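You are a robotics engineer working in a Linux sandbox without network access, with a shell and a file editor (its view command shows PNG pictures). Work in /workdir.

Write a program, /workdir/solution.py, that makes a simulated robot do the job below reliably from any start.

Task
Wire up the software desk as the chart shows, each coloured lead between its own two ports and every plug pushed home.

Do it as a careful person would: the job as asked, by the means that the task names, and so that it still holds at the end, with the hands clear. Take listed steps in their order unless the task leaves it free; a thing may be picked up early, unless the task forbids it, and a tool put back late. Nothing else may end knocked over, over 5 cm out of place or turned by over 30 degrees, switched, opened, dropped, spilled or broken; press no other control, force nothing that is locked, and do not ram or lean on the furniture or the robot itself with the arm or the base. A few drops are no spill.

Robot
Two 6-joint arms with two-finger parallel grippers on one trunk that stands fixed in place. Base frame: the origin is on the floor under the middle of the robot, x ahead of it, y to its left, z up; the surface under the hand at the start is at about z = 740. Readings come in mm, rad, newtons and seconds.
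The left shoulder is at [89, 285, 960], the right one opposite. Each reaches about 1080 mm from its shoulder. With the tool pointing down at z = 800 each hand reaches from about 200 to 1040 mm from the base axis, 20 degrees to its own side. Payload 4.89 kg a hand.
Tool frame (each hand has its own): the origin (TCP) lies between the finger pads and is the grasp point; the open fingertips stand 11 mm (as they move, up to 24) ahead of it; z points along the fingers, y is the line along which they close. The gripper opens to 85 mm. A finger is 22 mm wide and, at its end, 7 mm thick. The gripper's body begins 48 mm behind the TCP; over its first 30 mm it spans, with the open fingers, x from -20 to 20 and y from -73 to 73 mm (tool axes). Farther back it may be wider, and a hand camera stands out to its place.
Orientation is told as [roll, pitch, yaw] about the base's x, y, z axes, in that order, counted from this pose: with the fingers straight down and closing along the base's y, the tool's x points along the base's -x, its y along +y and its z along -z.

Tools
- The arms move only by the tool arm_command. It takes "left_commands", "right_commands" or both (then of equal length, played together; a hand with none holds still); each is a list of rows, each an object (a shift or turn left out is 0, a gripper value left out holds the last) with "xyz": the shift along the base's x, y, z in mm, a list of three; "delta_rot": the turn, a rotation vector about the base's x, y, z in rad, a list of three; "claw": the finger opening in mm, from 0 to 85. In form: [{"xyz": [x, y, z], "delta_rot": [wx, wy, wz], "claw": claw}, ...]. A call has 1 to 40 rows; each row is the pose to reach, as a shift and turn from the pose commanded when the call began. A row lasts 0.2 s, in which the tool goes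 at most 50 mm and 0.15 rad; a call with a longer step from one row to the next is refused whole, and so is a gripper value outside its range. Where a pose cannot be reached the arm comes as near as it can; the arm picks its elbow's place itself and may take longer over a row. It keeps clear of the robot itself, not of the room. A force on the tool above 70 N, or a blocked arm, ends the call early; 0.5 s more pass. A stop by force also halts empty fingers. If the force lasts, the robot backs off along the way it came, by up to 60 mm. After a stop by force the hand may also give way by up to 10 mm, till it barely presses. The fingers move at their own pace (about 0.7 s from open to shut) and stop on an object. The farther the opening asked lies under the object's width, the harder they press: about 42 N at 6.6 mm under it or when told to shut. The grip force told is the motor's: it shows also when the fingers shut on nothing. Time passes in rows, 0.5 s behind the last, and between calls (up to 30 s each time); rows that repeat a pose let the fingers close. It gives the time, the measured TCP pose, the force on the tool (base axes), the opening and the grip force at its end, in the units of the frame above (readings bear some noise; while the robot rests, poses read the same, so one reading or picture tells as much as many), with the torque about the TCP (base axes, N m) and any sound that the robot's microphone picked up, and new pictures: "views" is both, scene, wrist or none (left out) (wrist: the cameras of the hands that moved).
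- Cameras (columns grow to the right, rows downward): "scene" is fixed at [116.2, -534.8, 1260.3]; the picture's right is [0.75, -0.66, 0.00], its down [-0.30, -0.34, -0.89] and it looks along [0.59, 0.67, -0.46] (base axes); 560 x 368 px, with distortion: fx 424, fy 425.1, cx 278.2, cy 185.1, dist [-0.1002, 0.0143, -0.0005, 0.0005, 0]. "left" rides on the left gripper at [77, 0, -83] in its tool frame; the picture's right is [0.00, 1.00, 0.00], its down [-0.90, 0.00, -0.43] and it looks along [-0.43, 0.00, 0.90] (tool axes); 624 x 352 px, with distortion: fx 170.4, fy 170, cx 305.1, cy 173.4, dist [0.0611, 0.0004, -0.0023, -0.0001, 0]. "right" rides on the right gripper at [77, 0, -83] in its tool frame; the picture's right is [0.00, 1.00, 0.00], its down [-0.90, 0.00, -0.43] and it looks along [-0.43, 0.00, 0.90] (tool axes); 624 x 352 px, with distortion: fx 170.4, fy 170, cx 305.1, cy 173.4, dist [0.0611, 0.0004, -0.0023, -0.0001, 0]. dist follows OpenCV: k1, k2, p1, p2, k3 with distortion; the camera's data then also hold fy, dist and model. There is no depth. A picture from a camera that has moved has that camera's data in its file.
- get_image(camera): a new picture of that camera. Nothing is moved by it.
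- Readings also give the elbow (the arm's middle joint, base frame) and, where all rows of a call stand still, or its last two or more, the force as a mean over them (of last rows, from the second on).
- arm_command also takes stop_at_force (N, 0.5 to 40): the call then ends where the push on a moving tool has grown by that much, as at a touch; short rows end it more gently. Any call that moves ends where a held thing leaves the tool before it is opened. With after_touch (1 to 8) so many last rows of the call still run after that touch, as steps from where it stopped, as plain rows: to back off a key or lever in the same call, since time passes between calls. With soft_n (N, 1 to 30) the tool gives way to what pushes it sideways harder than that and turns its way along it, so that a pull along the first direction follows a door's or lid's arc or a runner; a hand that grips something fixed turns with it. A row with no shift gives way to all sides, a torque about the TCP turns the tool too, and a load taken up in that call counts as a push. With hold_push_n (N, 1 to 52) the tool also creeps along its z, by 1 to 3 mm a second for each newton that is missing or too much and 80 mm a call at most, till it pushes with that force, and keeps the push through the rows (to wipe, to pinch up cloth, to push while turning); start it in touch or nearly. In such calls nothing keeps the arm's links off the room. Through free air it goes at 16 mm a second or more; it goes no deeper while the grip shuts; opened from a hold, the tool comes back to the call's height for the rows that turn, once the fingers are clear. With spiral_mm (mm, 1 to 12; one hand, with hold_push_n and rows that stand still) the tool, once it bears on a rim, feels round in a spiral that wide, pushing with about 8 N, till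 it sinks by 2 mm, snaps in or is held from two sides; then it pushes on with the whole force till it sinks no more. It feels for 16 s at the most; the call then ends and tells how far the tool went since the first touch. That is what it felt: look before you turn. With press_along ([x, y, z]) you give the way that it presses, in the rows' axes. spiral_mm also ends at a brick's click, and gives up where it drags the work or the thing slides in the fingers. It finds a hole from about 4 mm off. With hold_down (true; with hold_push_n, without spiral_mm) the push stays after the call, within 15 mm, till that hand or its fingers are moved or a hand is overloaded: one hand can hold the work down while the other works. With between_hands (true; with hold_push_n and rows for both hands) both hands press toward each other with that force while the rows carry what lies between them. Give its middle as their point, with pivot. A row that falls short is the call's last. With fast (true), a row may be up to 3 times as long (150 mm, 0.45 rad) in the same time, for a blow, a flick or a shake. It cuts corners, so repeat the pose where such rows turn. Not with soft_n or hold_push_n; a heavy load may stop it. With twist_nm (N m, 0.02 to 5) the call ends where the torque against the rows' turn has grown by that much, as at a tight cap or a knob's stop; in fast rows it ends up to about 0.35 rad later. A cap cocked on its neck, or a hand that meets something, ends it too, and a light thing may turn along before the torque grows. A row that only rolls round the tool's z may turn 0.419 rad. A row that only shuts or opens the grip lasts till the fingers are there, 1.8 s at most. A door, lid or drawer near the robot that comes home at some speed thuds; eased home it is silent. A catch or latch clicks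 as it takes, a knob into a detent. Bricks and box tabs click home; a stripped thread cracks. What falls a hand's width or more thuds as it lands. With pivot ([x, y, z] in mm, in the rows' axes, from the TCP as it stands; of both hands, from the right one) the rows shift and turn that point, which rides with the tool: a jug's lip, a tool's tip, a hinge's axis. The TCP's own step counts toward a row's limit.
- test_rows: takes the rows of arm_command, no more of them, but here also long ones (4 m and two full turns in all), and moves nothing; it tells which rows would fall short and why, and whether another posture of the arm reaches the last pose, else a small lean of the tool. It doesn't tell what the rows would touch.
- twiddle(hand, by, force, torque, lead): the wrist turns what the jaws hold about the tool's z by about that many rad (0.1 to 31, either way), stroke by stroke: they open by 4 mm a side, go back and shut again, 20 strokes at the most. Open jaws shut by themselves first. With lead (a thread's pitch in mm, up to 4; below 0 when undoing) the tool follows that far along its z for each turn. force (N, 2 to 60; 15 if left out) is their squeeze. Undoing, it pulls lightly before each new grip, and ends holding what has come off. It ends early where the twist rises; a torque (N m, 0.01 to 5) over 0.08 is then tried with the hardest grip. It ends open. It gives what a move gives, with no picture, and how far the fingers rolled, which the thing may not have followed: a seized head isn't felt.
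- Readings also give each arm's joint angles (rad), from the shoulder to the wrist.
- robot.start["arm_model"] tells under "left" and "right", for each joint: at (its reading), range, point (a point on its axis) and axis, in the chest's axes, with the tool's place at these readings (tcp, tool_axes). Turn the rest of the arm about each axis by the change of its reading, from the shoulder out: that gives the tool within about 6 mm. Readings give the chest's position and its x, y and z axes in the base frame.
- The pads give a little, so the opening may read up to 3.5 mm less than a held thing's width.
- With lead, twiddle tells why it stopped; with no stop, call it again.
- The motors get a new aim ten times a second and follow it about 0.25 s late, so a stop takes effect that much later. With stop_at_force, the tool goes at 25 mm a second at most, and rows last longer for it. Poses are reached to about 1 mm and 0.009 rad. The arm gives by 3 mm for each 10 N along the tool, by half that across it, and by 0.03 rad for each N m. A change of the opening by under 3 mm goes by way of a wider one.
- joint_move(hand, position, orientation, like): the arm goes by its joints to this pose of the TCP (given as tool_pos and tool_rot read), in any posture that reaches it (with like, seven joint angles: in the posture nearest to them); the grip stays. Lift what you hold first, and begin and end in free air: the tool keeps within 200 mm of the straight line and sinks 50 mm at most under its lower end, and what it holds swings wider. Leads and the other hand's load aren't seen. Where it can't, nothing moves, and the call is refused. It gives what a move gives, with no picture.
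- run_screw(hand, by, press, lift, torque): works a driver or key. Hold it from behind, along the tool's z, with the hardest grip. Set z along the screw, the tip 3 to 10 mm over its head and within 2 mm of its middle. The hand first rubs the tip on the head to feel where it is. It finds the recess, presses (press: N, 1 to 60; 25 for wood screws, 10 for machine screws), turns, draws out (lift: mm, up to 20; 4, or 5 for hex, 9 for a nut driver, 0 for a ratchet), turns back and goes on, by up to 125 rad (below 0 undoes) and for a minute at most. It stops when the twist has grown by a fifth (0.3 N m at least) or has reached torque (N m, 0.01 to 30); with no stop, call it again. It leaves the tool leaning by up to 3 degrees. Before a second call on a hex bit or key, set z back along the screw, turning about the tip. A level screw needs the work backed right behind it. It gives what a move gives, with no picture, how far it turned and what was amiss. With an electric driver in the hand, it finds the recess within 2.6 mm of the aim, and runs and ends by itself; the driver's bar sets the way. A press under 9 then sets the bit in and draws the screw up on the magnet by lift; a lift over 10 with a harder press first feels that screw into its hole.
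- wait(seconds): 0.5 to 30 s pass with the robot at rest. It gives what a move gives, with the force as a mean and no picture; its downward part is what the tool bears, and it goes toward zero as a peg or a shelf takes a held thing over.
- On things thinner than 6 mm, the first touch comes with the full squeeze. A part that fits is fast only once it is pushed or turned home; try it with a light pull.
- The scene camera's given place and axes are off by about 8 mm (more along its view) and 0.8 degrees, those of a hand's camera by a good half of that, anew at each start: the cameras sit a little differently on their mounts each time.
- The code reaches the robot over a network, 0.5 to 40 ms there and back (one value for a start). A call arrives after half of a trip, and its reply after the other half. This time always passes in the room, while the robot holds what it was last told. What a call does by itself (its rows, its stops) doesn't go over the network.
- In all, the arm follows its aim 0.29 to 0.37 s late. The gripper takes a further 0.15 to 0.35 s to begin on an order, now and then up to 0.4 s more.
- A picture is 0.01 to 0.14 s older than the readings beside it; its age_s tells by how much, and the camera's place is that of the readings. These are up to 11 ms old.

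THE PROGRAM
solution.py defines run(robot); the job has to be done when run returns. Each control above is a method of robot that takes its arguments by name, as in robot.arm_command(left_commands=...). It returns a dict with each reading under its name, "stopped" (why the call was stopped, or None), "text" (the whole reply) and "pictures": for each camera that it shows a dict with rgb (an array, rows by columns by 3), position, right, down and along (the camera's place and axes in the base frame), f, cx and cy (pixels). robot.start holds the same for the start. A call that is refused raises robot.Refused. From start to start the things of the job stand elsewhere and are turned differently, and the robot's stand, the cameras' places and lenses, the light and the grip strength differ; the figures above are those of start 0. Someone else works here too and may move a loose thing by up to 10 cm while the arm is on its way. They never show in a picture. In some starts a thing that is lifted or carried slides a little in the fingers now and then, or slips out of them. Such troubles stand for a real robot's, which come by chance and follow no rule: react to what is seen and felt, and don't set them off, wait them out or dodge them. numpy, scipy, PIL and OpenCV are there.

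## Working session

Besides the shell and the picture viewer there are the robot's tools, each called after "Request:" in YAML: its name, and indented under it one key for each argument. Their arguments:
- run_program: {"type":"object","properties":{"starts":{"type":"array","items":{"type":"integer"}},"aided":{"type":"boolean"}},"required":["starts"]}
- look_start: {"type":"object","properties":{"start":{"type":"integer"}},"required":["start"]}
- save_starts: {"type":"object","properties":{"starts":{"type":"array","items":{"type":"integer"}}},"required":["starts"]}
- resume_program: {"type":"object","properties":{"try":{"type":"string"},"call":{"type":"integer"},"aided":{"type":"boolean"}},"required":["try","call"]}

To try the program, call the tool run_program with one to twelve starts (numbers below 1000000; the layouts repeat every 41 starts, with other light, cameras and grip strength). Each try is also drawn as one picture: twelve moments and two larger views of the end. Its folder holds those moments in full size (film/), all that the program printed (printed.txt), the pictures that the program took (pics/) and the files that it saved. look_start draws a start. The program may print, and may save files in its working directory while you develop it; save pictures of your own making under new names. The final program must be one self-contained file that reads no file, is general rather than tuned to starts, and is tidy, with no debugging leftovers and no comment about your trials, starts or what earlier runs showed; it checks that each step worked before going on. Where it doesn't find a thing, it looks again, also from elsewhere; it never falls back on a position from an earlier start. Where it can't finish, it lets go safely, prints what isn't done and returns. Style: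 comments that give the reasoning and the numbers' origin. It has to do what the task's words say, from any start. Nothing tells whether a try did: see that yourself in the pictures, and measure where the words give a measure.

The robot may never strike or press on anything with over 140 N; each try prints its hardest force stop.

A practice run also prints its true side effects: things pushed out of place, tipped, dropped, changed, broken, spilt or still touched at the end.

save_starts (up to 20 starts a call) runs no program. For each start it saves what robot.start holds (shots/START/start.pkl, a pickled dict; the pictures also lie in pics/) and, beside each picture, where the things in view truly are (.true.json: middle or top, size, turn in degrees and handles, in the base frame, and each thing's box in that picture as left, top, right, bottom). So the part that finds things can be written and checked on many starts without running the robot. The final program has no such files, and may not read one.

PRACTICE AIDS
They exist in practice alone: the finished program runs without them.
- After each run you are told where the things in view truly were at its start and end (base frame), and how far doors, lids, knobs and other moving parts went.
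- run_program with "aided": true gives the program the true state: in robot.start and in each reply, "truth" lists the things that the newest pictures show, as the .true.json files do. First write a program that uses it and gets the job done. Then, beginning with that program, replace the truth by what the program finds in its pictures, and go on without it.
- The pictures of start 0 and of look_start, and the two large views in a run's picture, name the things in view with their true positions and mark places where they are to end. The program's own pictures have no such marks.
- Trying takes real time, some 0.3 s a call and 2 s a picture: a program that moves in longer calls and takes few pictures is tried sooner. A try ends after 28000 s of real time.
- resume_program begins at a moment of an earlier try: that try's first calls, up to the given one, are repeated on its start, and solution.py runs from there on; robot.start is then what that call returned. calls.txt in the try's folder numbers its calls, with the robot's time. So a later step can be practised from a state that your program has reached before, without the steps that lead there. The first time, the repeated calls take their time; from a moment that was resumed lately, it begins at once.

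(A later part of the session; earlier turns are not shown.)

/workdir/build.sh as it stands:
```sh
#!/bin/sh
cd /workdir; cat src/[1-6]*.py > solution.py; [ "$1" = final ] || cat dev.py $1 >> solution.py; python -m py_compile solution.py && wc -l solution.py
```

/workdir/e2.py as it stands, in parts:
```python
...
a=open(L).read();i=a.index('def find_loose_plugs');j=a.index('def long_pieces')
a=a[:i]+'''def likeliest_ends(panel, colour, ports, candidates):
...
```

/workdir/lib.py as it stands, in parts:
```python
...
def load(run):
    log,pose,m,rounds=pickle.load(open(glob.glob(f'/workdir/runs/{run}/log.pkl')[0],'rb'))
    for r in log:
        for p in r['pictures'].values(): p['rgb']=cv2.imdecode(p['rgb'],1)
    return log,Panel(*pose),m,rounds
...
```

Request:
resume_program:
  try: "031_start74"
  call: 23
  aided: true

```text
start 74: the program ran to its end; ended at 378 s after 67 calls; force stops 0; side effects: none; picture: runs/037_start74/film.png
truly, at the start (base frame, mm): red patch lead middle [681.0, 238.0, 743.0]; red banana plug middle [804.0, 233.0, 745.0], turned -98.0 degrees; red banana plug middle [798.0, 189.0, 745.0], turned -98.0 degrees; black patch lead middle [654.0, 430.0, 743.0]; black banana plug middle [777.0, 396.0, 745.0], turned -121.0 degrees; black banana plug middle [755.0, 359.0, 745.0], turned -121.0 degrees; blue patch lead middle [658.0, 114.0, 743.0]; blue network plug middle [779.0, 92.0, 745.0], turned -111.0 degrees; blue network plug middle [764.0, 51.0, 745.0], turned -111.0 degrees; green patch lead middle [611.0, 199.0, 742.0]; green audio plug middle [735.0, 194.0, 744.0], turned -103.0 degrees; green audio plug middle [726.0, 151.0, 744.0], turned -103.0 degrees; yellow patch lead middle [678.0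, -120.0, 742.0]; yellow barrel plug middle [801.0, -106.0, 745.0], turned -102.0 degrees; yellow usb plug middle [792.0, -149.0, 744.0], turned -102.0 degrees; white patch lead middle [596.0, -27.0, 742.0]
truly, at the end (base frame, mm): red patch lead middle [681.0, 238.0, 743.0]; red banana plug middle [804.0, 233.0, 745.0], turned -98.0 degrees; red banana plug middle [798.0, 189.0, 745.0], turned -98.0 degrees; black patch lead middle [654.0, 430.0, 743.0]; black banana plug middle [777.0, 396.0, 745.0], turned -121.0 degrees; black banana plug middle [755.0, 359.0, 745.0], turned -121.0 degrees; blue patch lead middle [658.0, 114.0, 743.0]; blue network plug middle [779.0, 92.0, 745.0], turned -111.0 degrees; blue network plug middle [764.0, 51.0, 745.0], turned -111.0 degrees; green patch lead middle [611.0, 199.0, 742.0]; green audio plug middle [735.0, 194.0, 744.0], turned -103.0 degrees; green audio plug middle [726.0, 151.0, 744.0], turned -103.0 degrees; yellow patch lead middle [678.0, -135.0, 742.0]; yellow barrel plug middle [798.0, -105.0, 745.0], turned -90.0 degrees; yellow usb plug middle [796.0, -149.0, 744.0], turned -95.0 degrees; white patch lead middle [677.0, -144.0, 751.0]
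X start #8 ('flat', array([431.3, 118.8,   3.2]), 20, 0, 0.88)
X pick None 12.0
X down #17 True False None
X -55 #24 ('flat', array([473. ,  88.7,   5.7]), 2, 0, 0.91)
X pick None 11.8
X down #35 True False None
X -55 #40 ('flat', array([424.7,  72.3,   5.5]), 20, 0, 0.91)
X pick None 12.1
X down #48 True True None
X 55 #53 ('flat', array([454.6,  83.3,   5.5]), 7, 0, 0.91)
X pick None 12.2
X down #62 True True None
X 55 #67 ('flat', array([420.8,  85.6,   3.2]), 30, 0, 0.91)
SUMMARY seated 0 tries {} tows 0 pops 0 clock 378 real 327 cpu 69
```

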